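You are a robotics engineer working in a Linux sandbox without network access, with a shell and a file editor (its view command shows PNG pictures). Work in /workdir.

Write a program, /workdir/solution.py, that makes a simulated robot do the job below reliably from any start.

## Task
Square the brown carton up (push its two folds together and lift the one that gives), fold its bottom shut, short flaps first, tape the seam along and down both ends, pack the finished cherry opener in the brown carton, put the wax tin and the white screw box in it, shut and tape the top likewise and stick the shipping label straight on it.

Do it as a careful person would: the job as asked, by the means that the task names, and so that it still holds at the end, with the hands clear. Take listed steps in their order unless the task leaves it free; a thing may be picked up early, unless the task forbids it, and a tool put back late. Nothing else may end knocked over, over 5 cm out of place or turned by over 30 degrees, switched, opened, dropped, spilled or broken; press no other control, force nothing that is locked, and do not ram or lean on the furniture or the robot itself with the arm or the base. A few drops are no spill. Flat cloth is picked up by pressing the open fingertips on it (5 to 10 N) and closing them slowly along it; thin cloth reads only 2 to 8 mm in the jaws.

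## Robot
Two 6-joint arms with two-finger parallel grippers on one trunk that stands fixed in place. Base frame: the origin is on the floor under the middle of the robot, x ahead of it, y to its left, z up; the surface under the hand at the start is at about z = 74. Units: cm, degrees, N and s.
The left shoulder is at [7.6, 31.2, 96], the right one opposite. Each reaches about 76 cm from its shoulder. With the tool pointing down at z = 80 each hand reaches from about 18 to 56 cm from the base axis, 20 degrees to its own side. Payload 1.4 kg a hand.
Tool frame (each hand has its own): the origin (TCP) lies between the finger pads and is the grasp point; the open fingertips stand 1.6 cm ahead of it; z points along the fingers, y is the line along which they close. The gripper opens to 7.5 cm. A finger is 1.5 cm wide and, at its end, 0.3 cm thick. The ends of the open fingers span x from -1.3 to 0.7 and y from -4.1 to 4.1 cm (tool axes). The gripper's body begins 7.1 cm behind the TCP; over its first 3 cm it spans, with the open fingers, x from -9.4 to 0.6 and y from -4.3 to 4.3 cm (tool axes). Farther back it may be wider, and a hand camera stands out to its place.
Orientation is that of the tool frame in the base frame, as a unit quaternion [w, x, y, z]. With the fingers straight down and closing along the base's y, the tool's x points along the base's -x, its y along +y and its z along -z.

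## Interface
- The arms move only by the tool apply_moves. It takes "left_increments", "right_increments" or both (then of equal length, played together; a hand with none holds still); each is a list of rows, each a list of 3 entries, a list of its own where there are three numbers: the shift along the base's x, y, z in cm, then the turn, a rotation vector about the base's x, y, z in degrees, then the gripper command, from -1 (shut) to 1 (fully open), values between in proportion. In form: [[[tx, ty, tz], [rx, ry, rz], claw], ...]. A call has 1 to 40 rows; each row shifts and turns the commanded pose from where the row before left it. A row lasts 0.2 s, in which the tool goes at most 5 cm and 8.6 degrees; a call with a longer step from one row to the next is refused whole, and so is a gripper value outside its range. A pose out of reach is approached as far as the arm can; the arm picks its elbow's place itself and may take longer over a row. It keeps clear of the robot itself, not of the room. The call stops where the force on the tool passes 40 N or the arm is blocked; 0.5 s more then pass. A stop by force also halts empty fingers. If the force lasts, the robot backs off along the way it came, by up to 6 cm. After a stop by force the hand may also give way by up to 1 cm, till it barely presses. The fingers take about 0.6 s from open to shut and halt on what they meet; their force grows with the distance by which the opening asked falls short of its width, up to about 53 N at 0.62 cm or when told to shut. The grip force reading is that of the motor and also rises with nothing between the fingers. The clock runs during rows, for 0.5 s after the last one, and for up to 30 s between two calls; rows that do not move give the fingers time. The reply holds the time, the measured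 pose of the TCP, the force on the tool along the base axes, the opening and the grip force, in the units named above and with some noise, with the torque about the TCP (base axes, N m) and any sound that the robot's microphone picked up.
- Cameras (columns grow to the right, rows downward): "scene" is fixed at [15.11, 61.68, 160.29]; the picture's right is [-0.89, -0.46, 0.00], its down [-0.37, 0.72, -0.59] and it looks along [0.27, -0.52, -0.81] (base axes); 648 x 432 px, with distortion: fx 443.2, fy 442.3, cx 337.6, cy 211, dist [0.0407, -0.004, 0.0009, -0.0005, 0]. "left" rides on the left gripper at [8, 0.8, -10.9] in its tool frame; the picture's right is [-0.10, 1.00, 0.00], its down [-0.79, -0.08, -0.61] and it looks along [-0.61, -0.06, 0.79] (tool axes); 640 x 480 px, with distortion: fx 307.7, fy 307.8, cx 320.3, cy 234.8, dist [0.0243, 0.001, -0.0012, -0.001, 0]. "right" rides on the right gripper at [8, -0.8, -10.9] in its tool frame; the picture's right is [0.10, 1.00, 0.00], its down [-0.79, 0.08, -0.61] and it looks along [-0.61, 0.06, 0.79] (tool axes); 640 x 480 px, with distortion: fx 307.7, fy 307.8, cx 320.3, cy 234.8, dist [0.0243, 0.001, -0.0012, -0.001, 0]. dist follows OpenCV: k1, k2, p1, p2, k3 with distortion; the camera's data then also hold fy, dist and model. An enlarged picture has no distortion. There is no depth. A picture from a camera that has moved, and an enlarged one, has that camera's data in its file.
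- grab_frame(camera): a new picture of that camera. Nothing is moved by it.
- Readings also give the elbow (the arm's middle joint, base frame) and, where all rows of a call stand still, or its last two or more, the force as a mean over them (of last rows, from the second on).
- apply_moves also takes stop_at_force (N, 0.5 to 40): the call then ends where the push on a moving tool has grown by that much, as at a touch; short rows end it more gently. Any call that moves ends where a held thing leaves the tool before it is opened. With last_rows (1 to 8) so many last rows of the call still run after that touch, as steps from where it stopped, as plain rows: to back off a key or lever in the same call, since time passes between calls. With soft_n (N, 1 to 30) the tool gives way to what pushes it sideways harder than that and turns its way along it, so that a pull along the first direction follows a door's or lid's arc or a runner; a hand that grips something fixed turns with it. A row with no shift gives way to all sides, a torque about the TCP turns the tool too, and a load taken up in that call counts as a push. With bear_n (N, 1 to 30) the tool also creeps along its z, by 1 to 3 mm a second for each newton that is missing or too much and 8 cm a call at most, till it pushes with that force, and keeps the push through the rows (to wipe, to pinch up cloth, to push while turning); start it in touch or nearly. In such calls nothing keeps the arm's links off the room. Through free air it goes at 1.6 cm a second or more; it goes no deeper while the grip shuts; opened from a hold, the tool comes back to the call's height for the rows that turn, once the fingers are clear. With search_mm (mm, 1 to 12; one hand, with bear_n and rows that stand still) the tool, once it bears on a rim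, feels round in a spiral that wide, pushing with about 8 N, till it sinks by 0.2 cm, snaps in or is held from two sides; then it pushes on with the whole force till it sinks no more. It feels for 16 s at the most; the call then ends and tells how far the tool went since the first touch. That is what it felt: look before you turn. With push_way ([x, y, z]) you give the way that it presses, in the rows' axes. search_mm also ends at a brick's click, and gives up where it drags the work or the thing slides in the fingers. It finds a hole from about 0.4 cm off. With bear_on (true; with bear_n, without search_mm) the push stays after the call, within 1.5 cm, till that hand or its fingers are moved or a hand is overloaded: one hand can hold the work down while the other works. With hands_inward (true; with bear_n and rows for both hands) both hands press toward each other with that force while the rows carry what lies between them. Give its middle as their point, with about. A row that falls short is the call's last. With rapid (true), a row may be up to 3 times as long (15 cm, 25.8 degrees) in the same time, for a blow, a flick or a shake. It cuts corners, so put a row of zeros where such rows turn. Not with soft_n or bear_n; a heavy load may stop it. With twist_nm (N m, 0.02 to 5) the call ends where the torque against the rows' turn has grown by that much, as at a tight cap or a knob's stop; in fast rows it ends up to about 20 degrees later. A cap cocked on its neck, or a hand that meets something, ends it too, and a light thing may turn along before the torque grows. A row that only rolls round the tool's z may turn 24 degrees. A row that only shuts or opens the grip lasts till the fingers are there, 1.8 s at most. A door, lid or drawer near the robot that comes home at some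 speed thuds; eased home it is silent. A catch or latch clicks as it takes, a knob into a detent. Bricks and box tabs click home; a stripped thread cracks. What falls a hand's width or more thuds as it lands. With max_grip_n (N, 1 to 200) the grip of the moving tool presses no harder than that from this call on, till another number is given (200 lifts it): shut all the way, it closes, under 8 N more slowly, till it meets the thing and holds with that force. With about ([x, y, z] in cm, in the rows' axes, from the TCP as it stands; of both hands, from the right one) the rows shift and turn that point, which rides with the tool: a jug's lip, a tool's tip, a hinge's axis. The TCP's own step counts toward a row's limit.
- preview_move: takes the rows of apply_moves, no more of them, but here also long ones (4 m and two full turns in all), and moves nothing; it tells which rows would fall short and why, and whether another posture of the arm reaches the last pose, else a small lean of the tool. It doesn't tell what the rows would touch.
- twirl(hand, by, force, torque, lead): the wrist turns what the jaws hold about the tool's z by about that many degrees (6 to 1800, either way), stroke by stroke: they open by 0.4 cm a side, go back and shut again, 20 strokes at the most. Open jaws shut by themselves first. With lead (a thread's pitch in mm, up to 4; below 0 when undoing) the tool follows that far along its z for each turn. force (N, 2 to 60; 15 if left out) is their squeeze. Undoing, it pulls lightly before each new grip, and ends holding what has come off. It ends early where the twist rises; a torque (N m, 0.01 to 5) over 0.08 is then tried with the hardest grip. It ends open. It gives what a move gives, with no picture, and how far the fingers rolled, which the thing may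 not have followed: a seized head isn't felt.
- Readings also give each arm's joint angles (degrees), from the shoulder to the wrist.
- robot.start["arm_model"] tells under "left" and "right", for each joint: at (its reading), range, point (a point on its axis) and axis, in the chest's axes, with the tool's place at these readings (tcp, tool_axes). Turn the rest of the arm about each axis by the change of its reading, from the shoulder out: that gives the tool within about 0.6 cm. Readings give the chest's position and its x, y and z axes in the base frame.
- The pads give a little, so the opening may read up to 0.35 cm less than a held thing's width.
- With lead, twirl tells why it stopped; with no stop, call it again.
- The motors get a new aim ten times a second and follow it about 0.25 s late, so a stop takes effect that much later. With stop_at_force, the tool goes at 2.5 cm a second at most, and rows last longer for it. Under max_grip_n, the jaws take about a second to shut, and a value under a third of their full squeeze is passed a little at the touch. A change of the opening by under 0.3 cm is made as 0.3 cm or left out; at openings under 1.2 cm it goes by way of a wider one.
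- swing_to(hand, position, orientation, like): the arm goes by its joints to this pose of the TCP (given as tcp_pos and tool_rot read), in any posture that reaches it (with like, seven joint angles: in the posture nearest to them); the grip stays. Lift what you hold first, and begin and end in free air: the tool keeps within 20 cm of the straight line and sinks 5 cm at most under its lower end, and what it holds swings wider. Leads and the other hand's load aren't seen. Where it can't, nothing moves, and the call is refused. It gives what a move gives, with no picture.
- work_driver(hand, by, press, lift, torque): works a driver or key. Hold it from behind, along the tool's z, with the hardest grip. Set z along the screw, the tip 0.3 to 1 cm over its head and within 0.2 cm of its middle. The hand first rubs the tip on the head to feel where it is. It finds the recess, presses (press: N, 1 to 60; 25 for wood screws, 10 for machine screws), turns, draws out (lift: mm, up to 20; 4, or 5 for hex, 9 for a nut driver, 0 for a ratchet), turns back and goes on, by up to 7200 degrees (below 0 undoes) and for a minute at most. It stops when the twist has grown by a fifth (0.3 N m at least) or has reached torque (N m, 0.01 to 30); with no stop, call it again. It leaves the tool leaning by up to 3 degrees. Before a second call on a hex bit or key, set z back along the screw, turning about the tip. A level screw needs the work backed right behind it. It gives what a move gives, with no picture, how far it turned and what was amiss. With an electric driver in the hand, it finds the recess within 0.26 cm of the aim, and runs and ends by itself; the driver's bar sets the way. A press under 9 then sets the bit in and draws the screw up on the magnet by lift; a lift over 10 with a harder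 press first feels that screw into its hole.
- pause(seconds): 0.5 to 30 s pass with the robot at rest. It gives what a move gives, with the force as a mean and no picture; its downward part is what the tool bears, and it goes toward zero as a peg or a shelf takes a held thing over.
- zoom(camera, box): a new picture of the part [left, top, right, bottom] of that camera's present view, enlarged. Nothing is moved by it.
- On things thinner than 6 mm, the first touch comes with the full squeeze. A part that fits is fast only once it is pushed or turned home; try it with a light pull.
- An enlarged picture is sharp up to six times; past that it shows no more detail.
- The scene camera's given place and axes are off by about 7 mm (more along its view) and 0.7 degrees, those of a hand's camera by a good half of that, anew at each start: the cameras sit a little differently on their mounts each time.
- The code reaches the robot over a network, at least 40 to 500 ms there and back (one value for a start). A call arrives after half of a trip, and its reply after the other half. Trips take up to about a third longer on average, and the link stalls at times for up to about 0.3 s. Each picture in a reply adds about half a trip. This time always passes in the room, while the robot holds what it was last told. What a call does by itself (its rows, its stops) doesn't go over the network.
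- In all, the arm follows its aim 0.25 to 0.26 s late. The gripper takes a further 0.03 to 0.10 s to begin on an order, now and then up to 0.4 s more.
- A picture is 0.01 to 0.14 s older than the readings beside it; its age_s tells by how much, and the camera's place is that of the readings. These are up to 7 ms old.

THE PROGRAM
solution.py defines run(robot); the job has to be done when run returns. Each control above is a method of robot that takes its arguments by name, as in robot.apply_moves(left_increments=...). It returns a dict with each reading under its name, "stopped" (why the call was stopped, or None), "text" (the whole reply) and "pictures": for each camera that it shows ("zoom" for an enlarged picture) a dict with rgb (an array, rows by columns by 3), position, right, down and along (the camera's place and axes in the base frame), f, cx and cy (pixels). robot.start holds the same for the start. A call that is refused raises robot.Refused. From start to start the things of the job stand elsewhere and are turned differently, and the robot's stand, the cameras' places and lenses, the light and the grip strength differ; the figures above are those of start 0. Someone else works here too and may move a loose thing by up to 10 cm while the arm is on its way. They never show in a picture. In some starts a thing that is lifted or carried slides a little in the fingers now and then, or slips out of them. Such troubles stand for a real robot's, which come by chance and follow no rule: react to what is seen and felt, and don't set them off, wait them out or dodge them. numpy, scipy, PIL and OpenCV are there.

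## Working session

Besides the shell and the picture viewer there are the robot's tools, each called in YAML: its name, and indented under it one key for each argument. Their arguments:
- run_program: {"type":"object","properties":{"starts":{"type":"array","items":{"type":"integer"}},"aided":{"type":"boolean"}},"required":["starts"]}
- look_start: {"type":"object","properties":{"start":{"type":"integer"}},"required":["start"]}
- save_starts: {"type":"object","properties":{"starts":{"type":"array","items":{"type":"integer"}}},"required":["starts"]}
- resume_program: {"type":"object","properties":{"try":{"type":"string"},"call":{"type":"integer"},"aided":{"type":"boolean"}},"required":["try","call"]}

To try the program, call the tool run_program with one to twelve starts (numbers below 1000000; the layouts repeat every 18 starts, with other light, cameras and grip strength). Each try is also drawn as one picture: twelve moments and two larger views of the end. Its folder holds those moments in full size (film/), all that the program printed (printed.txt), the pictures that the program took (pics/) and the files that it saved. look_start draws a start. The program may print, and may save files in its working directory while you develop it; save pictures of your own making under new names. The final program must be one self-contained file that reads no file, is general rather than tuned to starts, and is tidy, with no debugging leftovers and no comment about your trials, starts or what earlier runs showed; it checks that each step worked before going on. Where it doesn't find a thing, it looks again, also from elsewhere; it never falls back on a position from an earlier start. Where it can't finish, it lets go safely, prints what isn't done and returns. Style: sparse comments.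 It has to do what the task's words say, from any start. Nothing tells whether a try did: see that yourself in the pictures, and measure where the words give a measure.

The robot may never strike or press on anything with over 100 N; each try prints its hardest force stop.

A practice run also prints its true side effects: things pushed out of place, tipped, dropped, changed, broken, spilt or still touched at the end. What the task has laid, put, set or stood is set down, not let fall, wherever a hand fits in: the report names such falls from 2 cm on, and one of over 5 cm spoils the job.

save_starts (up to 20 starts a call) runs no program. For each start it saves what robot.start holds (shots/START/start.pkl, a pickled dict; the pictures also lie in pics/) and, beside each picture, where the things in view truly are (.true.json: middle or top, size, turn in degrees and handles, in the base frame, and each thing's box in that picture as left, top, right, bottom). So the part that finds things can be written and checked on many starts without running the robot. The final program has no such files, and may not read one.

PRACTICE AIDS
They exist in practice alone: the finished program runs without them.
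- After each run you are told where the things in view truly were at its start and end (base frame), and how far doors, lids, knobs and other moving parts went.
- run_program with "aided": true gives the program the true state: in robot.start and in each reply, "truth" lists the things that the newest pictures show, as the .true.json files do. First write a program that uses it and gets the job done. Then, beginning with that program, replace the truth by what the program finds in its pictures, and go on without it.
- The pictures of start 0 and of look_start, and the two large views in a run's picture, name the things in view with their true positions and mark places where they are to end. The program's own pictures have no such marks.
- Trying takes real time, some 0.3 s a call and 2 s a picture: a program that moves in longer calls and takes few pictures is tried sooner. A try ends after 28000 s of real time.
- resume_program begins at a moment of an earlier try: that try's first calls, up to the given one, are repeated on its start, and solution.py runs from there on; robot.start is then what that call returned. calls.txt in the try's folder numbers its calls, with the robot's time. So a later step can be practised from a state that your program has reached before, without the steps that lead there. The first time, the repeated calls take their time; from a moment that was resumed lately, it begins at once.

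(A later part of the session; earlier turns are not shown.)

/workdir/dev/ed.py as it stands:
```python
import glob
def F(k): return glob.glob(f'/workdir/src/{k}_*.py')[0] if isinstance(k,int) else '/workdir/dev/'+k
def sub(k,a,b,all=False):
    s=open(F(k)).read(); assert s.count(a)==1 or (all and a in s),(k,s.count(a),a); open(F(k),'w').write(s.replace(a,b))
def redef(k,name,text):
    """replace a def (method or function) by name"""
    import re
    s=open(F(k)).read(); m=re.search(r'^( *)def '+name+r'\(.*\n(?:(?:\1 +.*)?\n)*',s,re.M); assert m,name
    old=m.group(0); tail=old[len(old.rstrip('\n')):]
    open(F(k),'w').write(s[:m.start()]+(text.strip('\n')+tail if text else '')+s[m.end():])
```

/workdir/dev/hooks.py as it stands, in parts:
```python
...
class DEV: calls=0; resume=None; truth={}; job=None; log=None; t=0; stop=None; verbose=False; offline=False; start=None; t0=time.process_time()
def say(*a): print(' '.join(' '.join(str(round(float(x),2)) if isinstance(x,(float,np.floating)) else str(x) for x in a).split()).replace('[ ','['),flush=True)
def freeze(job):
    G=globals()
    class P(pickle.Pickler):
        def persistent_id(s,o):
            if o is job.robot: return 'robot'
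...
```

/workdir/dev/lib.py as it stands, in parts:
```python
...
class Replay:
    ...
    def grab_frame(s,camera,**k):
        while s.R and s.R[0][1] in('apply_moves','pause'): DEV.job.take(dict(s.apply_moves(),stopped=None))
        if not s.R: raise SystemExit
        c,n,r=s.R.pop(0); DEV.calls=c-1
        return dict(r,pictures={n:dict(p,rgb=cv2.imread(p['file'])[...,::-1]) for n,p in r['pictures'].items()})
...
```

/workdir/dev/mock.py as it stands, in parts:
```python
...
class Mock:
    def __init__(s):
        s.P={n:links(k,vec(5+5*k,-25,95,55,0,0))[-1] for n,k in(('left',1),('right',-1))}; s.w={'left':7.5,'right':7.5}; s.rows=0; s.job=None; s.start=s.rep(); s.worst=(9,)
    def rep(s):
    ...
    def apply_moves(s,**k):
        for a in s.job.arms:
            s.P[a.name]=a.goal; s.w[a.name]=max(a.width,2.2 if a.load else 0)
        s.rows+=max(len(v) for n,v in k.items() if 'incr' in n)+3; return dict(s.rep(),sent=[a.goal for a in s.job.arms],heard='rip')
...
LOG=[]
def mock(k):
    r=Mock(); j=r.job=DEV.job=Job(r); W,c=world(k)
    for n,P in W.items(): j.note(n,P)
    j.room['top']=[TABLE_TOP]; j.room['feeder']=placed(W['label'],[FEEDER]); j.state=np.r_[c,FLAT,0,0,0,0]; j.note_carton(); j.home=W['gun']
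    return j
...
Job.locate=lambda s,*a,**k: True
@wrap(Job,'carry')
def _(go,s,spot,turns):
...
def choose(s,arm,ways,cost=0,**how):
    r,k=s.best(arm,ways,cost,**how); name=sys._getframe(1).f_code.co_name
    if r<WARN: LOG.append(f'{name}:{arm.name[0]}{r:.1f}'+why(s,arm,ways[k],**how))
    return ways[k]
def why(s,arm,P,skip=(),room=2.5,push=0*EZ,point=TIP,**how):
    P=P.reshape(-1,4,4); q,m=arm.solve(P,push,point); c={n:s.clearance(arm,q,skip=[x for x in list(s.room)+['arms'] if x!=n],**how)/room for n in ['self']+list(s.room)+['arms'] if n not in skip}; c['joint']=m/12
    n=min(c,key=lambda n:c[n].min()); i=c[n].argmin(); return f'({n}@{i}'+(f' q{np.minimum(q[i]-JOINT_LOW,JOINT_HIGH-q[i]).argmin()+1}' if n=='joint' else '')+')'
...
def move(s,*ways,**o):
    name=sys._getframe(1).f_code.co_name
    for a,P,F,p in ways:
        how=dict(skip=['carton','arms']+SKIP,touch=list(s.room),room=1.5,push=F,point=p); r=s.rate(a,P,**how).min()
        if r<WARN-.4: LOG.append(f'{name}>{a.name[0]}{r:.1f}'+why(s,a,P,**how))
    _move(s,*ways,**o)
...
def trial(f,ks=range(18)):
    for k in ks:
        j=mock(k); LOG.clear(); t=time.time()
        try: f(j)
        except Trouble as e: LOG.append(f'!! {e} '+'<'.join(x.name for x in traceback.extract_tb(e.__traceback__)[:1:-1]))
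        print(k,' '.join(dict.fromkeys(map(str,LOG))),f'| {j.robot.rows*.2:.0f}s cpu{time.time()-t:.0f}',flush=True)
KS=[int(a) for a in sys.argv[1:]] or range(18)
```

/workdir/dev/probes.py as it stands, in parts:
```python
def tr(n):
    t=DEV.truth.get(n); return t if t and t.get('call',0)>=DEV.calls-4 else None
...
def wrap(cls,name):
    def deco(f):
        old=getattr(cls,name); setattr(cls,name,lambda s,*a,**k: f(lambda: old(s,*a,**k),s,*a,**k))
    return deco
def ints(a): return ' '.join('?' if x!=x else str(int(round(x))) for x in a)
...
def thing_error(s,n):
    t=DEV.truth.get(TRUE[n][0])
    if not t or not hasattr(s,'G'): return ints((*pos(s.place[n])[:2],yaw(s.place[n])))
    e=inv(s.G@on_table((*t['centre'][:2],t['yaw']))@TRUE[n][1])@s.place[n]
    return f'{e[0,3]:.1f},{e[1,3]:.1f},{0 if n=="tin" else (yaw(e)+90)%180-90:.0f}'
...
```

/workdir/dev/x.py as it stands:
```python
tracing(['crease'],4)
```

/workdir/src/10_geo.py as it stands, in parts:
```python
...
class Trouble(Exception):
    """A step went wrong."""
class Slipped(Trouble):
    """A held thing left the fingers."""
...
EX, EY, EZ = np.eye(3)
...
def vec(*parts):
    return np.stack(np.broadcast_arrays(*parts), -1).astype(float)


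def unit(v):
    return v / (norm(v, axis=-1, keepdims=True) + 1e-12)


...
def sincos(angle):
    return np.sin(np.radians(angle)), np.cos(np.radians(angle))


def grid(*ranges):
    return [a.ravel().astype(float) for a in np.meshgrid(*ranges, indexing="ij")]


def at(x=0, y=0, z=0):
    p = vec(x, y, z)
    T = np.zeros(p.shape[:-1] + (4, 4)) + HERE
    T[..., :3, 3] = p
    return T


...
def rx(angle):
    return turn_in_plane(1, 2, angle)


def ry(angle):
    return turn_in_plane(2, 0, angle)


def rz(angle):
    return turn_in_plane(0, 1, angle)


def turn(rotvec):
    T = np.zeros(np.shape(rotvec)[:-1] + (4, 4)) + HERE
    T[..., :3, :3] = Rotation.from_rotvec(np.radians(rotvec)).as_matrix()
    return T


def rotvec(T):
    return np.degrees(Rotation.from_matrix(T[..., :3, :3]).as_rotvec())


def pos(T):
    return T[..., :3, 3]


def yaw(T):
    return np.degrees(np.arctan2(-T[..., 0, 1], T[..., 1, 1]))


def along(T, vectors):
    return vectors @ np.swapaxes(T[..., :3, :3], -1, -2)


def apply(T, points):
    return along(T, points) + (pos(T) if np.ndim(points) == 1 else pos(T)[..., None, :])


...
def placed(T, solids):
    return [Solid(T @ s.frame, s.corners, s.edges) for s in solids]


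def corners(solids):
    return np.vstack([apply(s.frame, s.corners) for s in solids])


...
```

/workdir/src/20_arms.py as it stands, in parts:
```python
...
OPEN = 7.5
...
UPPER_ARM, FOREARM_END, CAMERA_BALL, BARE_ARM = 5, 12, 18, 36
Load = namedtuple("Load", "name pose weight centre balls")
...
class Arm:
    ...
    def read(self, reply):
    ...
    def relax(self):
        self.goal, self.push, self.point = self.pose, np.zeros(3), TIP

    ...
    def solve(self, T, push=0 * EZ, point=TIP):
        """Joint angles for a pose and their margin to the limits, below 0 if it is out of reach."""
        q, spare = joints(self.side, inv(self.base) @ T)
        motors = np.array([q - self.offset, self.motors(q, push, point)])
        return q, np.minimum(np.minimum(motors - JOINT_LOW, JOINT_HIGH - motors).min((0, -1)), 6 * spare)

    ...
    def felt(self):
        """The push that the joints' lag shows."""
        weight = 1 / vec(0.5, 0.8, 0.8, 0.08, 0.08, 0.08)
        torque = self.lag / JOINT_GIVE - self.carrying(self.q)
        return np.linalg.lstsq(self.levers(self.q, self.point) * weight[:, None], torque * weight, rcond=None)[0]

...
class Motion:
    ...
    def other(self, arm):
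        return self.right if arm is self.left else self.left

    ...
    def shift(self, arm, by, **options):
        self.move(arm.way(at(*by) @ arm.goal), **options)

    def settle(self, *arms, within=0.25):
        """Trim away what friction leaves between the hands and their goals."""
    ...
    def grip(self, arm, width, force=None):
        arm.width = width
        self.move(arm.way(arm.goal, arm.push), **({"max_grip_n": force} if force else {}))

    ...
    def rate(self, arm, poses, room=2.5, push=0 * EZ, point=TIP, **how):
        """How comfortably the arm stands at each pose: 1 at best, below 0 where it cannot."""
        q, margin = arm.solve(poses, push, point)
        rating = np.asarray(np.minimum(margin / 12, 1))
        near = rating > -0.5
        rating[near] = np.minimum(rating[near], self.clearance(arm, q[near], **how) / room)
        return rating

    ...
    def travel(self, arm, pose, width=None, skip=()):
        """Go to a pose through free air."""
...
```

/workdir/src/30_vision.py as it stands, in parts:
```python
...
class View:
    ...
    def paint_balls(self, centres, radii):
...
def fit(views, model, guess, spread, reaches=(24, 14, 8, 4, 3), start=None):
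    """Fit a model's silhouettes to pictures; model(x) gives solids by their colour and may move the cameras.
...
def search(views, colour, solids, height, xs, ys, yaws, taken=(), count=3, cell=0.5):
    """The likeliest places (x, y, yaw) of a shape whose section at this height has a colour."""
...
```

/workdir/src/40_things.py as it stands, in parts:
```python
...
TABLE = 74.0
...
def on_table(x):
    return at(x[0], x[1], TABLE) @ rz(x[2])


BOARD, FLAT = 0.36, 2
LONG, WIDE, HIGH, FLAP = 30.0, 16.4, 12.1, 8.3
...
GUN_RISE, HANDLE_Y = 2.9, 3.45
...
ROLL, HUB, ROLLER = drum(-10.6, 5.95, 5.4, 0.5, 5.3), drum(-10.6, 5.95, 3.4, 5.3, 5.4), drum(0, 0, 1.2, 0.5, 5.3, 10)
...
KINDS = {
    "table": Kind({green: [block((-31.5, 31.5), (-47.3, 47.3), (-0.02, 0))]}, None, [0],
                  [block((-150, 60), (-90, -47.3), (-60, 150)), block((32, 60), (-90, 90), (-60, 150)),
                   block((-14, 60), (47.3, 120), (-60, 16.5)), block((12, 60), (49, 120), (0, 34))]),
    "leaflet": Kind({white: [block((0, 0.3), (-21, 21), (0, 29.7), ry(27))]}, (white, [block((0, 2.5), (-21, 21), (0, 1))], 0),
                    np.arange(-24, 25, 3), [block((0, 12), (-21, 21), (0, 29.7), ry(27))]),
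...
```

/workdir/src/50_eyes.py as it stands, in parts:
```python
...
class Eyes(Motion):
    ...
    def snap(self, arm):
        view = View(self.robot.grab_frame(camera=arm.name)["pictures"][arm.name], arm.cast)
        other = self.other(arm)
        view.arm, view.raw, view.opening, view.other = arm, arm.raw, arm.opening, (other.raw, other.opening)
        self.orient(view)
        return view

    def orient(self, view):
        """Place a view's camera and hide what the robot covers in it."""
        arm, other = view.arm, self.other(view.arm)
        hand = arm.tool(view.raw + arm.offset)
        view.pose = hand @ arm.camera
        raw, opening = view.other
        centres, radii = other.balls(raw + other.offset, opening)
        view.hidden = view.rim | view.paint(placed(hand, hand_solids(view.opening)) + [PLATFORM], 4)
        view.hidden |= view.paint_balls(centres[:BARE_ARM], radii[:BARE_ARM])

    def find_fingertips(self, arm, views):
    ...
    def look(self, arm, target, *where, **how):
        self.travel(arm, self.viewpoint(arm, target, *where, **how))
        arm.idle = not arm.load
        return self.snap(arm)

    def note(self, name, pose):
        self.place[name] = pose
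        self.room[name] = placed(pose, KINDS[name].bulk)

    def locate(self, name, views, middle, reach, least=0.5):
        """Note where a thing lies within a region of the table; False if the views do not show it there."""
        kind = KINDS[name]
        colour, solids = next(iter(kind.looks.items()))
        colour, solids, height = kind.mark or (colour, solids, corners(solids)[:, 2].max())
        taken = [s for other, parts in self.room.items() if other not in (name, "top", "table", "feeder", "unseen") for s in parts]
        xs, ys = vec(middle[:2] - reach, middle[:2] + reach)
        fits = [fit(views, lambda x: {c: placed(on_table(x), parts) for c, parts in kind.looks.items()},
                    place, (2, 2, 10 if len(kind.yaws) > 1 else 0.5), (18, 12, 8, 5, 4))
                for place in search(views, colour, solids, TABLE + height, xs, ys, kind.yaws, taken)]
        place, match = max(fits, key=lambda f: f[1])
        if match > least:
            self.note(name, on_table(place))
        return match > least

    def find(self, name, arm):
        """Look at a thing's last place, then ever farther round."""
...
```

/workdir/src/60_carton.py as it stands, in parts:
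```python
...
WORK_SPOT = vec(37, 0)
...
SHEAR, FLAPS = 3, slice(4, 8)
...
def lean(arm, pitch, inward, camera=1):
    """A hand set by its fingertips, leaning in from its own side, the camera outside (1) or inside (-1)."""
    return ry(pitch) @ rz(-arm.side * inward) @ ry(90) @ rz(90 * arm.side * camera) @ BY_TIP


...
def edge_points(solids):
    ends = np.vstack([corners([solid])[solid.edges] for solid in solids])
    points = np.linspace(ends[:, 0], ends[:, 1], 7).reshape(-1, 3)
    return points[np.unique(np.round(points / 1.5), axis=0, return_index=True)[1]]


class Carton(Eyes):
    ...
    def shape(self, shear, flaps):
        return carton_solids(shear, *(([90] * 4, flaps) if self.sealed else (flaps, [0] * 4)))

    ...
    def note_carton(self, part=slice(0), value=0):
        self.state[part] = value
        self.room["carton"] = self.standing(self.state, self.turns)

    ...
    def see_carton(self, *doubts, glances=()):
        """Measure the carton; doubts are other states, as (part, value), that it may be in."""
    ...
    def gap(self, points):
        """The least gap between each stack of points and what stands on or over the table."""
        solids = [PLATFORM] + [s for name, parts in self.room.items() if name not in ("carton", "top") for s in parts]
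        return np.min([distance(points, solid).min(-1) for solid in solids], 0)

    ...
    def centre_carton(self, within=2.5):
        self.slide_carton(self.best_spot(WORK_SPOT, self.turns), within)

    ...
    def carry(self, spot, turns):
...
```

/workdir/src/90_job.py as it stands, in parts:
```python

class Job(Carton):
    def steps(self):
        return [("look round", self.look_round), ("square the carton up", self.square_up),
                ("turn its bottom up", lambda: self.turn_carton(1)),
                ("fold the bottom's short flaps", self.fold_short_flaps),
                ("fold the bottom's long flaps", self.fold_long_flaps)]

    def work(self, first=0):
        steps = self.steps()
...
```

View /workdir/dev/m.png

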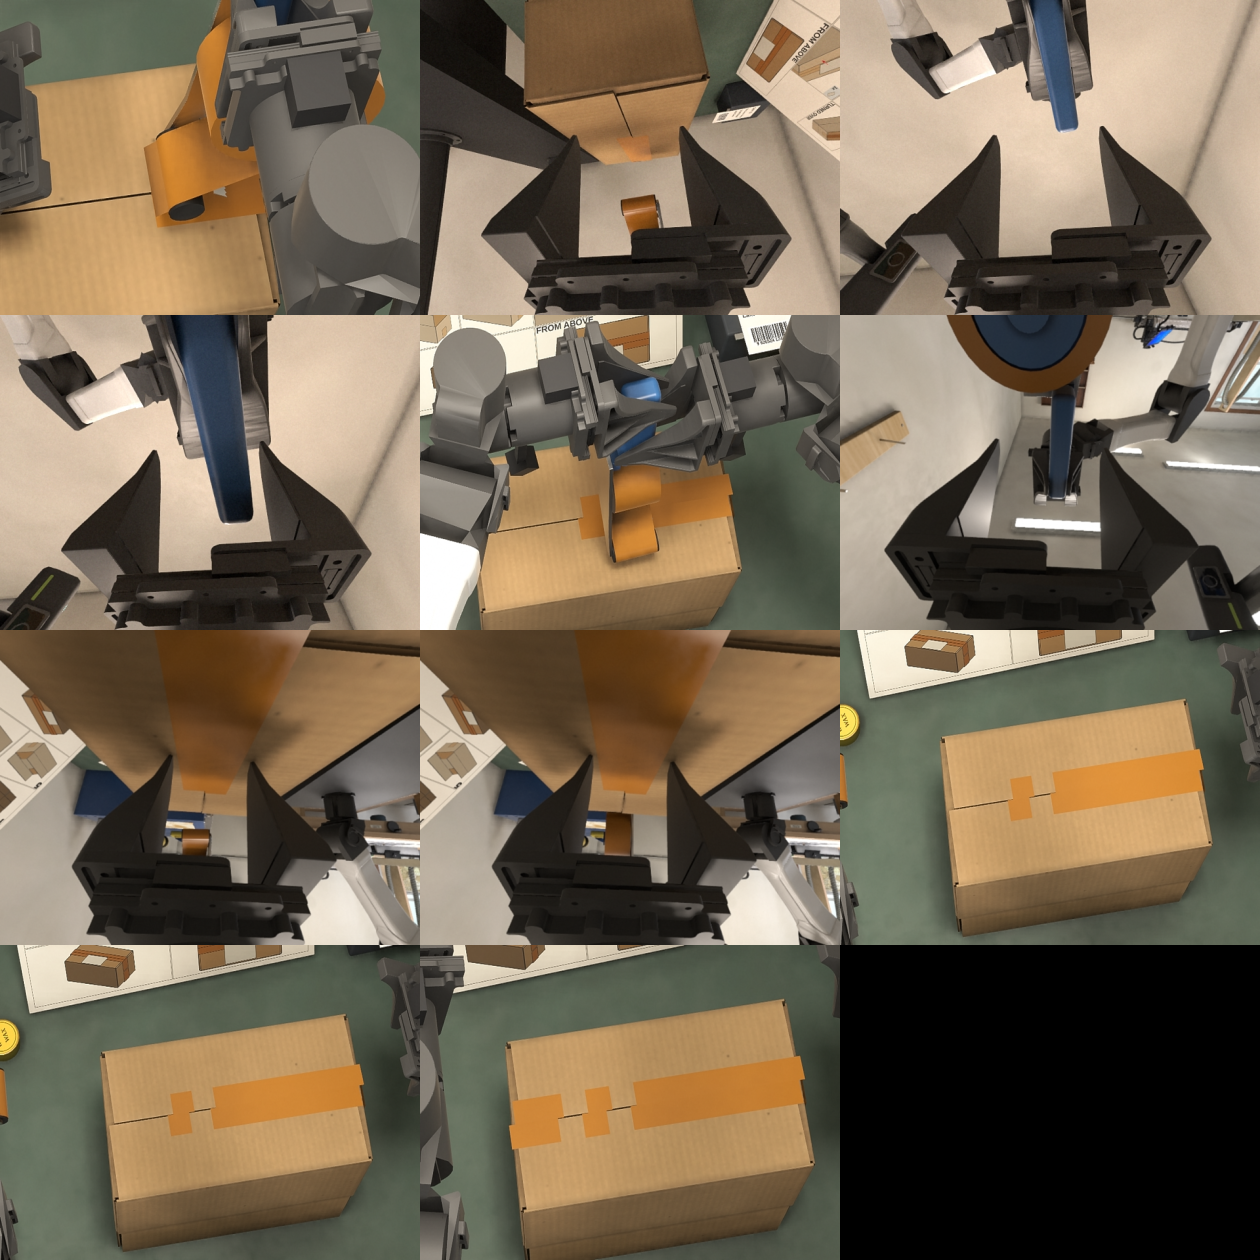

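```bash
cd /workdir && cat > src/70_hands.py <<'E'


# ---------------------------------------------------------------- carrying

GUN_BALLS = np.vstack([[(0, 0, 1.4, 1.4), (0, 0, 4.4, 1.4), (-3, 2.5, GUN_RISE, 2.9)], vec([-18, -21, -24, -28], HANDLE_Y, GUN_RISE, 1.7),
                       vec(*sincos(np.arange(0, 360, 60)), 0, 0) * 3.2 + (-10.6, 5.95, GUN_RISE, 2.9)])

# For each thing: the width where it is held, the grip, its weight, the centre of that, and balls that cover it.
Heft = namedtuple("Heft", "width grip weight centre balls")
HEFTS = {
    "gun": Heft(2.2, 200, 4.0, vec(-12, 4.5, 2.6), GUN_BALLS),
}


class Hands(Carton):
    """Picks things up, hands them over and sets them down."""

    def grasp(self, arm, name):
        heft = HEFTS[name]
        self.settle(arm)
        self.grip(arm, 0, heft.grip)
        if abs(arm.opening - heft.width) > 0.6:
            raise Trouble(f"the {name} is not between the fingers")

    def hold(self, arm, name, grip):
        arm.load = Load(name, inv(grip), *HEFTS[name][2:])
        self.room.pop(name, None)

    def check_loads(self):
        for arm in self.arms:
            if arm.load and arm.opening < HEFTS[arm.load.name].width - 0.8:
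                raise Slipped(f"the {arm.load.name} slipped")

    def pick(self, arm, name, grips, cost=0):
        """Take a thing by the best of some grips, which are poses in its frame; returns that grip."""
        width = min(HEFTS[name].width + 3, OPEN)
        for tries in range(5):
            ways = (self.place[name] @ grips)[:, None] @ at(z=[-7, 0])
            near = (norm(pos(ways[:, 0] - arm.goal), axis=1) < 2) & (norm(rotvec(ways[:, 0] @ inv(arm.goal)), axis=1) < 12)
            way = self.choose(arm, ways, cost - 0.3 * near, width=width, skip=(name, "arms"), touch=("top",), room=1.5)
            if tries and norm(pos(way[0] - arm.goal)) < 2 and norm(rotvec(way[0] @ inv(arm.goal))) < 12:
                break
            self.travel(arm, way[0], width)
            if not self.locate(name, [self.snap(arm)], pos(self.place[name]), 14, 0.6):
                self.find(name, arm)
        else:
            raise Trouble(f"the {name} does not keep its place")
        self.move(arm.way(way))
        self.grasp(arm, name)
        self.hold(arm, name, inv(self.place[name]) @ way[1])
        self.shift(arm, 4 * EZ, step=1)
        return inv(arm.load.pose)

    def let_go(self, arm, width):
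        name, pose = arm.load.name, arm.pose @ arm.load.pose
        arm.load = None
        self.move(arm.way(arm.goal))
        arm.relax()
        self.grip(arm, width)
        self.note(name, on_table((*pos(pose)[:2], yaw(pose))))

    def put(self, arm, place):
        down = place @ inv(arm.load.pose)
        self.travel(arm, at(z=4) @ down)
        self.settle(arm)
        self.move(arm.way(at(z=[1, -0.2]) @ down), step=0.7)
        self.let_go(arm, min(arm.opening + 2.5, OPEN))
        self.move(arm.way(arm.goal @ at(z=-7)))

    def see_load(self, arm, views):
        """Measure how the load lies in the hand."""
        load, hand = arm.load, arm.pose

        def pose(x):
            return at(*x[:3]) @ turn(x[3:]) @ load.pose

        def model(x):
            return {colour: placed(hand @ pose(x), parts) for colour, parts in KINDS[load.name].looks.items()}

        for swing in (0, -15, 15, -35, 35):
            x, match = fit(views, model, vec(0, 0, 0, 0, swing, 0), (1, 0.5, 0.7, 1.5, 6, 2), (40, 24, 14, 8, 5, 4))
            if match > 0.55:
                arm.load = load._replace(pose=pose(x))
                return
        raise Trouble(f"the {load.name} was not seen in the hand")

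    def hand_over(self, giver, grip, places):
        """Pass the load to the other hand at the best of some places."""
        taker, name, back = self.other(giver), giver.load.name, at(z=[-8, 0])
        ways = {giver: places[:, None] @ inv(giver.load.pose) @ back, taker: places[:, None] @ grip @ back}
        rating = np.min([self.rate(arm, way, 4, skip=("arms",)) for arm, way in ways.items()], (0, 2))
        k = np.argmax(rating - sum(norm(arm.solve(way[:, 1])[0] - arm.q, axis=1) for arm, way in ways.items()) / 2000)
        self.travel(giver, ways[giver][k, 1])
        self.travel(taker, ways[taker][k, 0], 6)
        self.see_load(giver, [self.snap(taker)])
        self.move(taker.way(giver.pose @ giver.load.pose @ grip @ back), step=1.5)
        self.grasp(taker, name)
        self.hold(taker, name, grip)
        giver.load, giver.width = None, 6
        self.move(giver.way(giver.goal), taker.way(taker.goal))
        self.grip(giver, 6)
        self.move(giver.way(giver.goal @ back[0]), step=1.5)
        giver.idle = True
E
cat > src/75_tape.py <<'E'


# ---------------------------------------------------------------- taping

# The gun goes from the table to the right hand, to the left hand, and the other way round to the right hand again.
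ON_TABLE, LIFTED, FOR_LEFT, FOR_RIGHT = range(4)
GUN_GRIPS = {LIFTED: at(-22, HANDLE_Y, GUN_RISE - 0.6) @ ry(180), FOR_LEFT: at(-26, HANDLE_Y, GUN_RISE + 0.8),
             FOR_RIGHT: at(-19.5, HANDLE_Y, GUN_RISE - 0.6) @ rx(180)}

# Stations of one strip, up an end wall and along the seam: outward from the middle, and upward from the hinges.
STRIP = np.vstack([vec(LONG / 2 + BOARD, [-5.6, -3.2, -0.9]), vec([11.6, 8.9, 6.2, 3.5, 0.8, -2], BOARD / 2)])
ON_WALL, HELD_BY_TAPE = 3, 6
ROLLER_RADIUS, ROLLER_FORCE = 1.2, 5.5


class Tape(Hands):
    """Tapes a seam in two overlapping strips: each hand does its own end, while the other holds the flaps down."""

    def __init__(self, robot):
        super().__init__(robot)
        self.gun_stage, self.gun_grips, self.gun_home, self.bare = ON_TABLE, dict(GUN_GRIPS), None, {}

    def bring_gun(self, stage):
        x, z, pitch, swing = grid(np.arange(24, 41, 4), np.arange(106, 131, 4), np.arange(-15, 91, 15), (-20, 0, 20))
        meetings = at(x, 0, z) @ rz(swing) @ ry(pitch) @ rx(90) @ at(23, -HANDLE_Y, -GUN_RISE)
        while self.gun_stage != stage:
            then = self.gun_stage + np.sign(stage - self.gun_stage)
            if self.gun_stage == ON_TABLE:
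                tilts = np.arange(0, 25, 4)
                self.find("gun", self.right)
                self.gun_grips[LIFTED] = self.pick(self.right, "gun", GUN_GRIPS[LIFTED] @ ry(tilts), tilts / 60)
                self.gun_home = self.place["gun"] if self.gun_home is None else self.gun_home
            elif then == ON_TABLE:
                self.put(self.right, self.gun_home)
                self.right.idle = True
            else:
                self.hand_over(self.arms[self.gun_stage != FOR_LEFT], self.gun_grips[then], meetings)
            self.gun_stage = int(then)

    def see_tape(self):
        """Note which stations of the two strips are bare."""
        views = [self.look(arm, apply(self.mouth, vec([-7, 7, 0, 0], arm.side * vec(15, 15, 15, -3), [0, 0, -7, 0])), (24, 36),
                           vec(-0.1, arm.side, 0.9), 25, ("carton",)) for arm in self.arms]
        self.see_carton((slice(4, 8, 2), 53), (FLAPS, 90), glances=views)
        for arm, view in zip(self.arms, views):
            points = apply(self.mouth, vec(np.c_[[-1, 1, -5, 5]], arm.side * STRIP[:, 0], np.maximum(STRIP[:, 1], -4.8)))
            tone = shown([view], lambda red, yellow, bright: red + yellow, points)[0]
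            self.bare[arm.name] = (tone[:2].mean(0) - tone[2:].mean(0) < 0.12) | (self.state[4:8:2].min() < 75)

    def tape_seam(self):
        if self.gun_stage == ON_TABLE:
            self.see_tape()
            self.centre_carton()
        for arm, stage in zip(self.arms, (FOR_LEFT, FOR_RIGHT)):
            if self.bare[arm.name][:-1].any():
                self.bring_gun(stage)
                self.lay_strip(arm)
        self.bring_gun(ON_TABLE)
        self.see_tape()
        if any(bare[:-1].any() for bare in self.bare.values()):
            raise Trouble("the seam is not taped all along")

    def roller_way(self, arm, aside, out, up, on_wall, gap=0, force=0):
        """A way for the roller over points of the carton; on_wall is 1 on the end wall and 0 on top."""
        on_wall = np.asarray(on_wall)
        normal = vec(0, arm.side * on_wall, 1 - on_wall)
        spots = vec(aside, arm.side * np.asarray(out), up) + normal * vec(ROLLER_RADIUS + np.asarray(gap))
        guns = self.mouth @ at(*spots.T) @ rx(arm.side * (10 - 7 * on_wall)) @ rz(90 - 90 * arm.side) @ ry(90) @ at(z=-GUN_RISE)
        return arm.way(guns @ inv(arm.load.pose), along(self.mouth, -normal * vec(force)), apply(arm.load.pose, GUN_RISE * EZ))

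    def holder_poses(self, arm, out, up):
        return self.mouth @ at(0, arm.side * np.asarray(out), up) @ lean(arm, 90, 38)

    def rips(self, *ways):
        """Follow ways with the roller; whether tape was heard to come off the roll."""
        self.heard = ""
        for way in ways:
            self.move(way, step=0.7)
        return "rip" in self.heard

    def lay_strip(self, arm):
        holder, bare = self.other(arm), self.bare[arm.name]
        self.travel(arm, self.roller_way(arm, 0, 18, 4, 1)[1][0])
        self.see_carton()
        roll = corners(placed(arm.pose @ arm.load.pose, [ROLL]))
        self.see_load(arm, [self.look(holder, roll, (22, 36), vec(x, holder.side, z), 25, ("carton",)) for x, z in ((0, 0.2), (-0.7, 0.4))])
        self.travel(holder, self.holder_poses(holder, 4, 8), 6.2)
        self.settle(holder)
        self.move(holder.way(self.holder_poses(holder, 4, [4, 2, 0.3]), np.outer([1, 8, 16], -EZ)), step=0.8)

        aside = 0
        self.move(self.roller_way(arm, aside, STRIP[0, 0], [3, STRIP[0, 1]], 1, 1.5))
        self.settle(arm)
        for k, station in enumerate(STRIP):
            on_wall = int(k < ON_WALL)
            first = station if k == 0 else vec(14, station[1]) if k == ON_WALL else STRIP[k - 1]
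            if k == ON_WALL:
                self.move(self.roller_way(arm, aside, [STRIP[0, 0]] * 2 + [14], [-0.5, 2.4, 0], [1, 1, 0], [0, 0.2, 1.2]), step=0.7)
                self.settle(arm)
            if k == HELD_BY_TAPE:
                self.move(holder.way(self.holder_poses(holder, [4, 19], [4, 5])))
                self.note_carton(FLAPS, 90)
            land = [self.roller_way(arm, aside, *first, on_wall, 0, [0, ROLLER_FORCE])] * (k in (0, ON_WALL))
            if not self.rips(*land, self.roller_way(arm, aside, *station, on_wall, 0, ROLLER_FORCE)) and bare[k]:
                aside = self.seek_seam(arm, aside, first, station, on_wall)
            bare[k] = False
        self.bare[holder.name][-2:] = False
        self.move(self.roller_way(arm, aside, *STRIP[-1], 0, [0, 11]), step=1.2)
        holder.idle = True

    def seek_seam(self, arm, aside, first, last, on_wall):
        """Roll a stretch again, farther and farther to each side, till the tape takes."""
        stretch = np.array([last, last, first, first, first, last]).T
        for offset in aside + vec(1, -1, 2, -2) * (-1 if aside > 0 else 1):
            if self.rips(self.roller_way(arm, offset, *stretch, on_wall, vec(0, 1, 1, 0, 0, 0), vec(0, 0, 0, 0, 1, 1) * (ROLLER_FORCE + 1))):
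                return offset
        return aside
E
cat > /tmp/e.py <<'E'
import sys; sys.path.insert(0,'/workdir/dev')
from ed import *
sub(90,'Job(Carton)','Job(Tape)')
sub(90,'self.fold_long_flaps)]','self.fold_long_flaps),\n                ("tape the bottom", self.tape_seam)]')
sub(50,'''        view.hidden |= view.paint_balls(centres[:BARE_ARM], radii[:BARE_ARM])
''','''        before = np.arange(BARE_ARM)
        if other.load:
            before = before[norm(centres[before] - pos(view.pose), axis=1) < norm(pos(other.pose - view.pose)) + 2]
        view.hidden |= view.paint_balls(centres[before], radii[before])
''')
sub(50,'''        fits = [fit(views, lambda x: {c: placed(on_table(x), parts) for c, parts in kind.looks.items()},
                    place, (2, 2, 10 if len(kind.yaws) > 1 else 0.5), (18, 12, 8, 5, 4))
                for place in search(views, colour, solids, TABLE + height, xs, ys, kind.yaws, taken)]
''','''        places = [vec(*pos(self.place[name])[:2], yaw(self.place[name]))] if name in self.place else []
        fits = [fit(views, lambda x: {c: placed(on_table(x), parts) for c, parts in kind.looks.items()},
                    place, (2, 2, 10 if len(kind.yaws) > 1 else 0.5), (18, 12, 8, 5, 4))
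                for place in places + search(views, colour, solids, TABLE + height, xs, ys, kind.yaws, taken)]
''')
sub('mock.py',"s.w[a.name]=max(a.width,2.2 if a.load else 0)","s.w[a.name]=max(a.width,HEFTS[a.load.name].width if a.load else s.thick)")
sub('mock.py',"s.rows=0;","s.rows=s.thick=0;")
sub('mock.py',"@wrap(Job,'carry')","""Job.see_load=lambda s,*a: None
def _grasp(s,arm,name,old=Job.grasp):
    s.robot.thick=HEFTS[name].width; old(s,arm,name); s.robot.thick=0
Job.grasp=_grasp
def shown(v,c,p): return np.zeros(p.shape[:-1])+(np.arange(len(p))<2)[:,None],1
@wrap(Job,'carry')""")
E
python3 /tmp/e.py
cat > dev/t.py <<'E'
exec(open('/workdir/dev/mock.py').read())
WARN=.35
FIRST=int(os.environ.get('FIRST',1))
def f(j):
    for k,(n,s) in enumerate(j.steps()):
        if k==0: continue
        if k==FIRST: LOG.clear()
        s(); LOG.append(ints(j.state[:3]).replace(' ',','))
trial(f,KS)
E
FIRST=5 dev/py dev/t.py 0 1 8
```

```text
0 grip>r-0.8(gun@0) 37,-2,0 | 364s cpu12
1 pick>r-1.2(gun@1) grip>r-1.2(gun@0) shift>r-0.1(self@0) !! the right hand cannot reach its goal travel<hand_over<bring_gun<tape_seam | 189s cpu11
8 pick>r-1.2(gun@1) grip>r-1.2(gun@0) shift>r-0.1(self@0) !! the right hand cannot reach its goal travel<hand_over<bring_gun<tape_seam | 187s cpu11
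```

```bash
cd /workdir && cat > /tmp/t.py <<'E'
exec(open('/workdir/dev/mock.py').read())
j=mock(1); j.turns=1; j.state=np.r_[33.,0,0,90,53,92,53,92]; j.note_carton()
x, z, pitch, swing = grid(np.arange(20, 45, 4), np.arange(106, 139, 4), np.arange(-90, 121, 15), (-40,-20, 0, 20,40))
M = at(x, 0, z) @ rz(swing) @ ry(pitch) @ rx(90) @ at(23, -HANDLE_Y, -GUN_RISE)
back=at(z=[-8,0])
for nm,g in (('N',GUN_GRIPS[1]),('N12',GUN_GRIPS[1]@ry(12)),('N-12',GUN_GRIPS[1]@ry(-12)),('R',GUN_GRIPS[3])):
    j.hold(j.right,'gun',g)
    r=np.min([j.rate(j.right,M[:,None]@g@back,4,skip=('arms',)),j.rate(j.left,M[:,None]@GUN_GRIPS[2]@back,4,skip=('arms',))],(0,2))
    print(nm,r.max(),(r>.9).sum(),{int(p):(round(r[pitch==p].max(),1),int((r[pitch==p]>.9).sum())) for p in np.unique(pitch)})
    print([ints(np.unique(a[r>.9])) for a in (x,z,swing)])
print(ints(along(GUN_GRIPS[1]@ry(12),EZ)*100))
E
dev/py /tmp/t.py
```

```text
N 1.0 44 {-90: (np.float64(-5.2), 0), -75: (np.float64(-3.9), 0), -60: (np.float64(-2.7), 0), -45: (np.float64(-1.4), 0), -30: (np.float64(-0.2), 0), -15: (np.float64(1.0), 14), 0: (np.float64(1.0), 16), 15: (np.float64(1.0), 14), 30: (np.float64(-0.2), 0), 45: (np.float64(-1.4), 0), 60: (np.float64(-2.7), 0), 75: (np.float64(-3.8), 0), 90: (np.float64(-3.6), 0), 105: (np.float64(-3.5), 0), 120: (np.float64(-2.7), 0)}
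['20 24', '110 114 118 122 126 130 134 138', '0']
N12 0.2420676111952448 0 {-90: (np.float64(-5.2), 0), -75: (np.float64(-3.9), 0), -60: (np.float64(-2.7), 0), -45: (np.float64(-1.4), 0), -30: (np.float64(-0.2), 0), -15: (np.float64(0.2), 0), 0: (np.float64(0.2), 0), 15: (np.float64(-1.3), 0), 30: (np.float64(-2.7), 0), 45: (np.float64(-2.8), 0), 60: (np.float64(-2.8), 0), 75: (np.float64(-2.5), 0), 90: (np.float64(-2.1), 0), 105: (np.float64(-1.4), 0), 120: (np.float64(-0.6), 0)}
['', '', '']
N-12 1.0 130 {-90: (np.float64(-5.2), 0), -75: (np.float64(-3.9), 0), -60: (np.float64(-2.7), 0), -45: (np.float64(-1.4), 0), -30: (np.float64(-0.2), 0), -15: (np.float64(1.0), 42), 0: (np.float64(1.0), 47), 15: (np.float64(1.0), 41), 30: (np.float64(0.8), 0), 45: (np.float64(0.3), 0), 60: (np.float64(-0.1), 0), 75: (np.float64(-0.5), 0), 90: (np.float64(-0.5), 0), 105: (np.float64(-0.8), 0), 120: (np.float64(-1.7), 0)}
['20 24 28 32 36 40', '110 114 118 122 126 130 134 138', '0']
R 1.0 161 {-90: (np.float64(-5.2), 0), -75: (np.float64(-4.0), 0), -60: (np.float64(-2.8), 0), -45: (np.float64(-1.6), 0), -30: (np.float64(-0.4), 0), -15: (np.float64(0.8), 0), 0: (np.float64(1.0), 29), 15: (np.float64(1.0), 28), 30: (np.float64(1.0), 25), 45: (np.float64(1.0), 19), 60: (np.float64(1.0), 14), 75: (np.float64(1.0), 10), 90: (np.float64(1.0), 13), 105: (np.float64(1.0), 13), 120: (np.float64(1.0), 10)}
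['20 24 28 32', '110 114 118 122 126 130 134 138', '0']
-21 0 -98
```

```bash
cd /workdir && cat > /tmp/e.py <<'E'
import sys; sys.path.insert(0,'/workdir/dev')
from ed import *
sub(75,"grid(np.arange(24, 41, 4), np.arange(106, 131, 4), np.arange(-15, 91, 15), (-20, 0, 20))","grid(np.arange(19, 35, 3), np.arange(110, 131, 5), np.arange(0, 91, 15), (-12, -6, 0, 6))")
sub(70,"at(z=[-8, 0])","at(z=[-7, 0])")
sub('mock.py',"how=dict(skip=['carton','arms']+SKIP,","how=dict(skip=['carton','arms']+SKIP+(list(HEFTS) if name in('pick','grip','put') else []),")
E
python3 /tmp/e.py; FIRST=5 dev/both dev/t.py; cat >> dev/probes.py <<'E'
def true_gun(s,arm):
    """true roller centre and the error of the believed one, in the mouth frame"""
    g=tr('blue tape gun')
    if not g or not arm.load or arm.load.name!='gun': return ''
    G=arm.pose@arm.load.pose; c=apply(s.G,vec(*g['centre'])); d=unit(c-apply(s.G,vec(*g['handles'][0])))
    R=turn(np.degrees(np.cross(along(G,unit(vec(9.34,1.7,0))),d)))@G
    t=apply(inv(s.mouth),c+along(R,vec(14.1,-5.1,0))); return f'roller {t} e {apply(inv(s.mouth)@G,GUN_RISE*EZ)-t}'
@wrap(Job,'see_load')
def _(go,s,arm,v):
    was=arm.load.pose; go(); d=arm.load.pose@inv(was); say(f' #{DEV.calls} load {arm.name[0]}',pos(d),rotvec(d),f'm{DEV.match:.2f}',true_gun(s,arm))
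def fit(*a,old=fit,**k):
    r=old(*a,**k); DEV.match=r[1]; return r
DEV.rolls=False
@wrap(Job,'rips')
def _(go,s,*w):
    r=go(); a=w[0][0]; DEV.ripped+='R' if r else '.'
    if DEV.rolls: s.robot.grab_frame(camera='scene'); say(f'  #{DEV.calls}',r,'goal',apply(inv(s.mouth)@a.goal,a.point),true_gun(s,a),ints(a.felt()))
    return r
@wrap(Job,'lay_strip')
def _(go,s,a):
    DEV.ripped=''
    try: go()
    finally: say(f' #{DEV.calls} strip',a.name,DEV.ripped)
@wrap(Job,'see_tape')
def _(go,s): go(); say(f' #{DEV.calls} tape',*[''.join('_' if b else 'T' for b in v) for v in s.bare.values()])
@wrap(Job,'locate')
def _(go,s,n,v,*a):
    r=go()
    if len(v)<5: say(f' #{DEV.calls} locate',n,r and thing_error(s,n))
    return r
E
echo "DEV.rolls=True" > dev/x.py; python3 dev/build.py x.py from=63:14:5
```

```text
0 37,-2,0 | 359s cpu11
1 shift>r-0.1(self@0) 35,0,0 | 356s cpu10
2 37,0,0 | 349s cpu8
3 37,-2,0 | 387s cpu12
4 37,-2,0 | 382s cpu10
5 rips>r-0.1(table@0) lay_strip>r-0.1(table@0) 37,-1,0 | 335s cpu8
6 35,-1,0 | 327s cpu8
7 37,0,0 | 374s cpu13
8 shift>r-0.1(self@0) 34,0,0 | 355s cpu12
9 lay_strip>r-1.1(table@1) rips>r-1.3(table@0) rips>r-1.4(table@0) lay_strip>r-1.3(table@0) rips>r-0.7(table@0) 35,0,0 | 340s cpu10
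10 lay_strip>l-0.4(joint@1 q3) 37,-4,0 | 346s cpu9
11 37,0,0 | 353s cpu8
12 37,0,0 | 361s cpu10
13 37,-2,0 | 365s cpu10
14 37,0,0 | 366s cpu9
15 rips>r-0.1(table@0) rips>r-0.2(table@0) lay_strip>r-0.2(table@0) 37,0,0 | 329s cpu8
16 35,-1,0 | 334s cpu9
17 37,0,0 | 370s cpu13
resume 063_start14 call 166
1623 lines
```

```bash
cd /workdir && cat > /tmp/t.py <<'E'
exec(open('/workdir/dev/mock.py').read())
for L,turns in((9,1),(9,-1),(1,-1)):
  j=mock(L); j.turns=turns; j.sealed=turns<0; j.state=np.r_[33.,0,0,90,90,92,90,92]; print('layout',L,turns,'wall',ints(pos(j.place['table'])-47.3*EY),ints(pos(j.place['leaflet'])))
  for x in (32,35,38,41):
    row=[]
    for y in (-6,-3,0,3,6):
        j.note_carton(slice(2),(x,y)); o=[]
        for a,g in zip(j.arms,(2,3)):
            j.hold(a,'gun',GUN_GRIPS[g]); _,P,F,p=j.roller_way(a,0,vec(16.9,15.4,15.4,16,14,-2,-2),vec(-5.6,-5.6,-1,3,0,0,9),vec(1,1,1,1,0,0,0),0,vec(0,5.5,5.5,0,5.5,5.5,0))
            how=dict(push=F,point=p,skip=('arms','carton'),width=2.2); r=j.rate(a,P,**how).min(); o.append(f'{r:.1f}'+(why(j,a,P,**how) if r<.3 else '')); a.load=None
        row.append('/'.join(o))
    print(x,'  '.join(row))
E
dev/py /tmp/t.py
```

```text
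layout 9 1 wall 52 -43 74 63 3 74
32 0.6/-1.9(table@4)  1.0/-1.8(table@1)  1.0/-2.0(table@1)  1.0/-1.9(table@0)  1.0/-1.4(table@0)
35 0.3/-0.7(table@4)  1.0/-0.7(table@4)  1.0/-0.8(table@2)  1.0/-0.7(table@0)  1.0/-0.4(table@3)
38 -0.2(joint@6 q3)/0.3(table@4)  0.9/0.2(table@4)  1.0/0.2(table@2)  1.0/0.2(table@3)  1.0/0.5
41 -0.4(joint@6 q3)/1.0  0.5/1.0  1.0/1.0  1.0/1.0  1.0/1.0
layout 9 -1 wall 52 -43 74 63 3 74
32 1.0/-2.0(table@4)  1.0/-1.8(table@2)  1.0/-2.0(table@3)  1.0/-1.8(table@3)  1.0/-1.2(table@3)
35 1.0/-0.7(table@4)  1.0/-0.6(table@4)  1.0/-0.8(table@3)  1.0/-0.7(table@3)  1.0/-0.2(table@3)
38 1.0/0.4  1.0/0.5  1.0/0.3  1.0/0.4  1.0/0.7
41 1.0/0.9  1.0/1.0  1.0/1.0  1.0/1.0  1.0/1.0
layout 1 -1 wall 42 -48 74 47 8 74
32 1.0/-0.0(table@4)  1.0/0.1(joint@0 q3)  1.0/-0.0(table@3)  1.0/0.2(table@3)  1.0/0.7
35 1.0/0.2(joint@0 q3)  1.0/0.3  1.0/0.5  1.0/0.8  1.0/1.0
38 1.0/0.5  1.0/0.7  1.0/0.8  1.0/1.0  1.0/1.0
41 1.0/0.9  1.0/1.0  1.0/1.0  1.0/1.0  1.0/1.0
```

```bash
cd /workdir && cat > /tmp/e.py <<'E'
import sys; sys.path.insert(0,'/workdir/dev')
from ed import *
sub(75,'''            self.see_tape()
            self.centre_carton()
''','''            self.see_tape()
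            self.make_room_to_tape()
''')
sub(75,'''    def tape_seam(self):''','''    def make_room_to_tape(self):
        spots = np.c_[self.state[:3], grid(np.arange(31, 43), np.arange(-4, 7, 2), (0, 5))]
        moved = on_table(spots) @ inv(on_table(self.state))
        merit = np.minimum(self.gap(apply(moved, edge_points(self.room["carton"]))) / 2, 1)
        for arm, stage in zip(self.arms, (FOR_LEFT, FOR_RIGHT)):
            way = self.gun_poses(arm, 0, *STRIP.T, np.arange(len(STRIP)) < ON_WALL, 1) @ GUN_GRIPS[stage]
            way = np.concatenate([way, at(z=8) @ way[-1:], at(z=-3) @ way[::3]])
            merit = np.minimum(merit, self.rate(arm, moved[:, None] @ way, skip=("arms", "carton")).min(1))
        k = np.argmax(merit - norm(spots.T - (*WORK_SPOT, 0), axis=1) / 50)
        if merit[0] < min(merit[k] - 0.2, 0.6):
            self.carry(spots[:, k], self.turns)

    def tape_seam(self):''')
redef(75,'roller_way','''
    def gun_poses(self, arm, aside, out, up, on_wall, gap):
        """The gun with its roller over points of the carton; on_wall is 1 on the end wall and 0 on top."""
        spots = vec(aside, out, up) + vec(0, on_wall, np.logical_not(on_wall)) * (vec(gap) + ROLLER_RADIUS)
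        return self.mouth @ at(spots[..., 0]) @ rz(90 - 90 * arm.side) @ at(0, *spots.T[1:]) @ rx(np.where(on_wall, 3, 10)) @ HANGING

    def roller_way(self, arm, aside, out, up, on_wall, gap=0, force=0):
        push = along(self.mouth, -vec(0, np.multiply(arm.side, on_wall), np.logical_not(on_wall)) * vec(force))
        return arm.way(self.gun_poses(arm, aside, out, up, on_wall, gap) @ inv(arm.load.pose), push, apply(arm.load.pose, GUN_RISE * EZ))
''')
sub(75,'ROLLER_RADIUS, ROLLER_FORCE = 1.2, 5.5\n','ROLLER_RADIUS, ROLLER_FORCE = 1.2, 5.5\nHANGING = ry(90) @ at(z=-GUN_RISE)\n')
sub(75,'self.roller_way(arm, 0, 18, 4, 1)[1][0]','self.gun_poses(arm, 0, 18, 4, 1, 0) @ inv(arm.load.pose)')
E
python3 /tmp/e.py; FIRST=5 dev/both dev/t.py | cut -d'|' -f1 | tr '\n' ';'; python3 dev/build.py x.py from=63:14:5
```

```text
#0 tape _________ _________;#0 strip left RRRRRRRRR;#0 strip right RRRRRRRRR;#0 tape TTTTTTTTT TTTTTTTTT;0 37,-2,0 ;#0 tape _________ _________;#0 strip left RRRRRRRRR;#0 strip right RRRRRRRRR;#0 tape TTTTTTTTT TTTTTTTTT;1 shift>r-0.1(self@0) 35,0,0 ;#0 tape _________ _________;#0 strip left RRRRRRRRR;#0 strip right RRRRRRRRR;#0 tape TTTTTTTTT TTTTTTTTT;2 37,0,0 ;#0 tape _________ _________;#0 strip left RRRRRRRRR;#0 strip right RRRRRRRRR;#0 tape TTTTTTTTT TTTTTTTTT;3 37,-2,0 ;#0 tape _________ _________;#0 strip left RRRRRRRRR;#0 strip right RRRRRRRRR;#0 tape TTTTTTTTT TTTTTTTTT;4 37,-2,0 ;#0 tape _________ _________;#0 strip left RRRRRRRRR;#0 strip right RRRRRRRRR;#0 tape TTTTTTTTT TTTTTTTTT;5 41,0,0 ;#0 tape _________ _________;#0 strip left RRRRRRRRR;#0 strip right RRRRRRRRR;#0 tape TTTTTTTTT TTTTTTTTT;6 35,-1,0 ;#0 tape _________ _________;#0 strip left RRRRRRRRR;#0 strip right RRRRRRRRR;#0 tape TTTTTTTTT TTTTTTTTT;7 37,0,0 ;#0 tape _________ _________;#0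 strip left RRRRRRRRR;#0 strip right RRRRRRRRR;#0 tape TTTTTTTTT TTTTTTTTT;8 shift>r-0.1(self@0) 34,0,0 ;#0 tape _________ _________;#0 strip left RRRRRRRRR;#0 strip right RRRRRRRRR;#0 tape TTTTTTTTT TTTTTTTTT;9 41,0,0 ;#0 tape _________ _________;#0 strip left RRRRRRRRR;#0 strip right RRRRRRRRR;#0 tape TTTTTTTTT TTTTTTTTT;10 lay_strip>l-0.4(joint@1 q3) 37,-4,0 ;#0 tape _________ _________;#0 strip left RRRRRRRRR;#0 strip right RRRRRRRRR;#0 tape TTTTTTTTT TTTTTTTTT;11 37,0,0 ;#0 tape _________ _________;#0 strip left RRRRRRRRR;#0 strip right RRRRRRRRR;#0 tape TTTTTTTTT TTTTTTTTT;12 37,0,0 ;#0 tape _________ _________;#0 strip left RRRRRRRRR;#0 strip right RRRRRRRRR;#0 tape TTTTTTTTT TTTTTTTTT;13 37,-2,0 ;#0 tape _________ _________;#0 strip left RRRRRRRRR;#0 strip right RRRRRRRRR;#0 tape TTTTTTTTT TTTTTTTTT;14 37,0,0 ;#0 tape _________ _________;#0 strip left RRRRRRRRR;#0 strip right RRRRRRRRR;#0 tape TTTTTTTTT TTTTTTTTT;15 41,0,0 ;#0 tape _________ _________;#0 strip left RRRRRRRRR;#0 strip right RRRRRRRRR;#0 tape TTTTTTTTT TTTTTTTTT;16 35,-1,0 ;#0 tape _________ _________;#0 strip left RRRRRRRRR;#0 strip right RRRRRRRRR;#0 tape TTTTTTTTT TTTTTTTTT;17 37,0,0 ;resume 063_start14 call 166
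1637 lines
```

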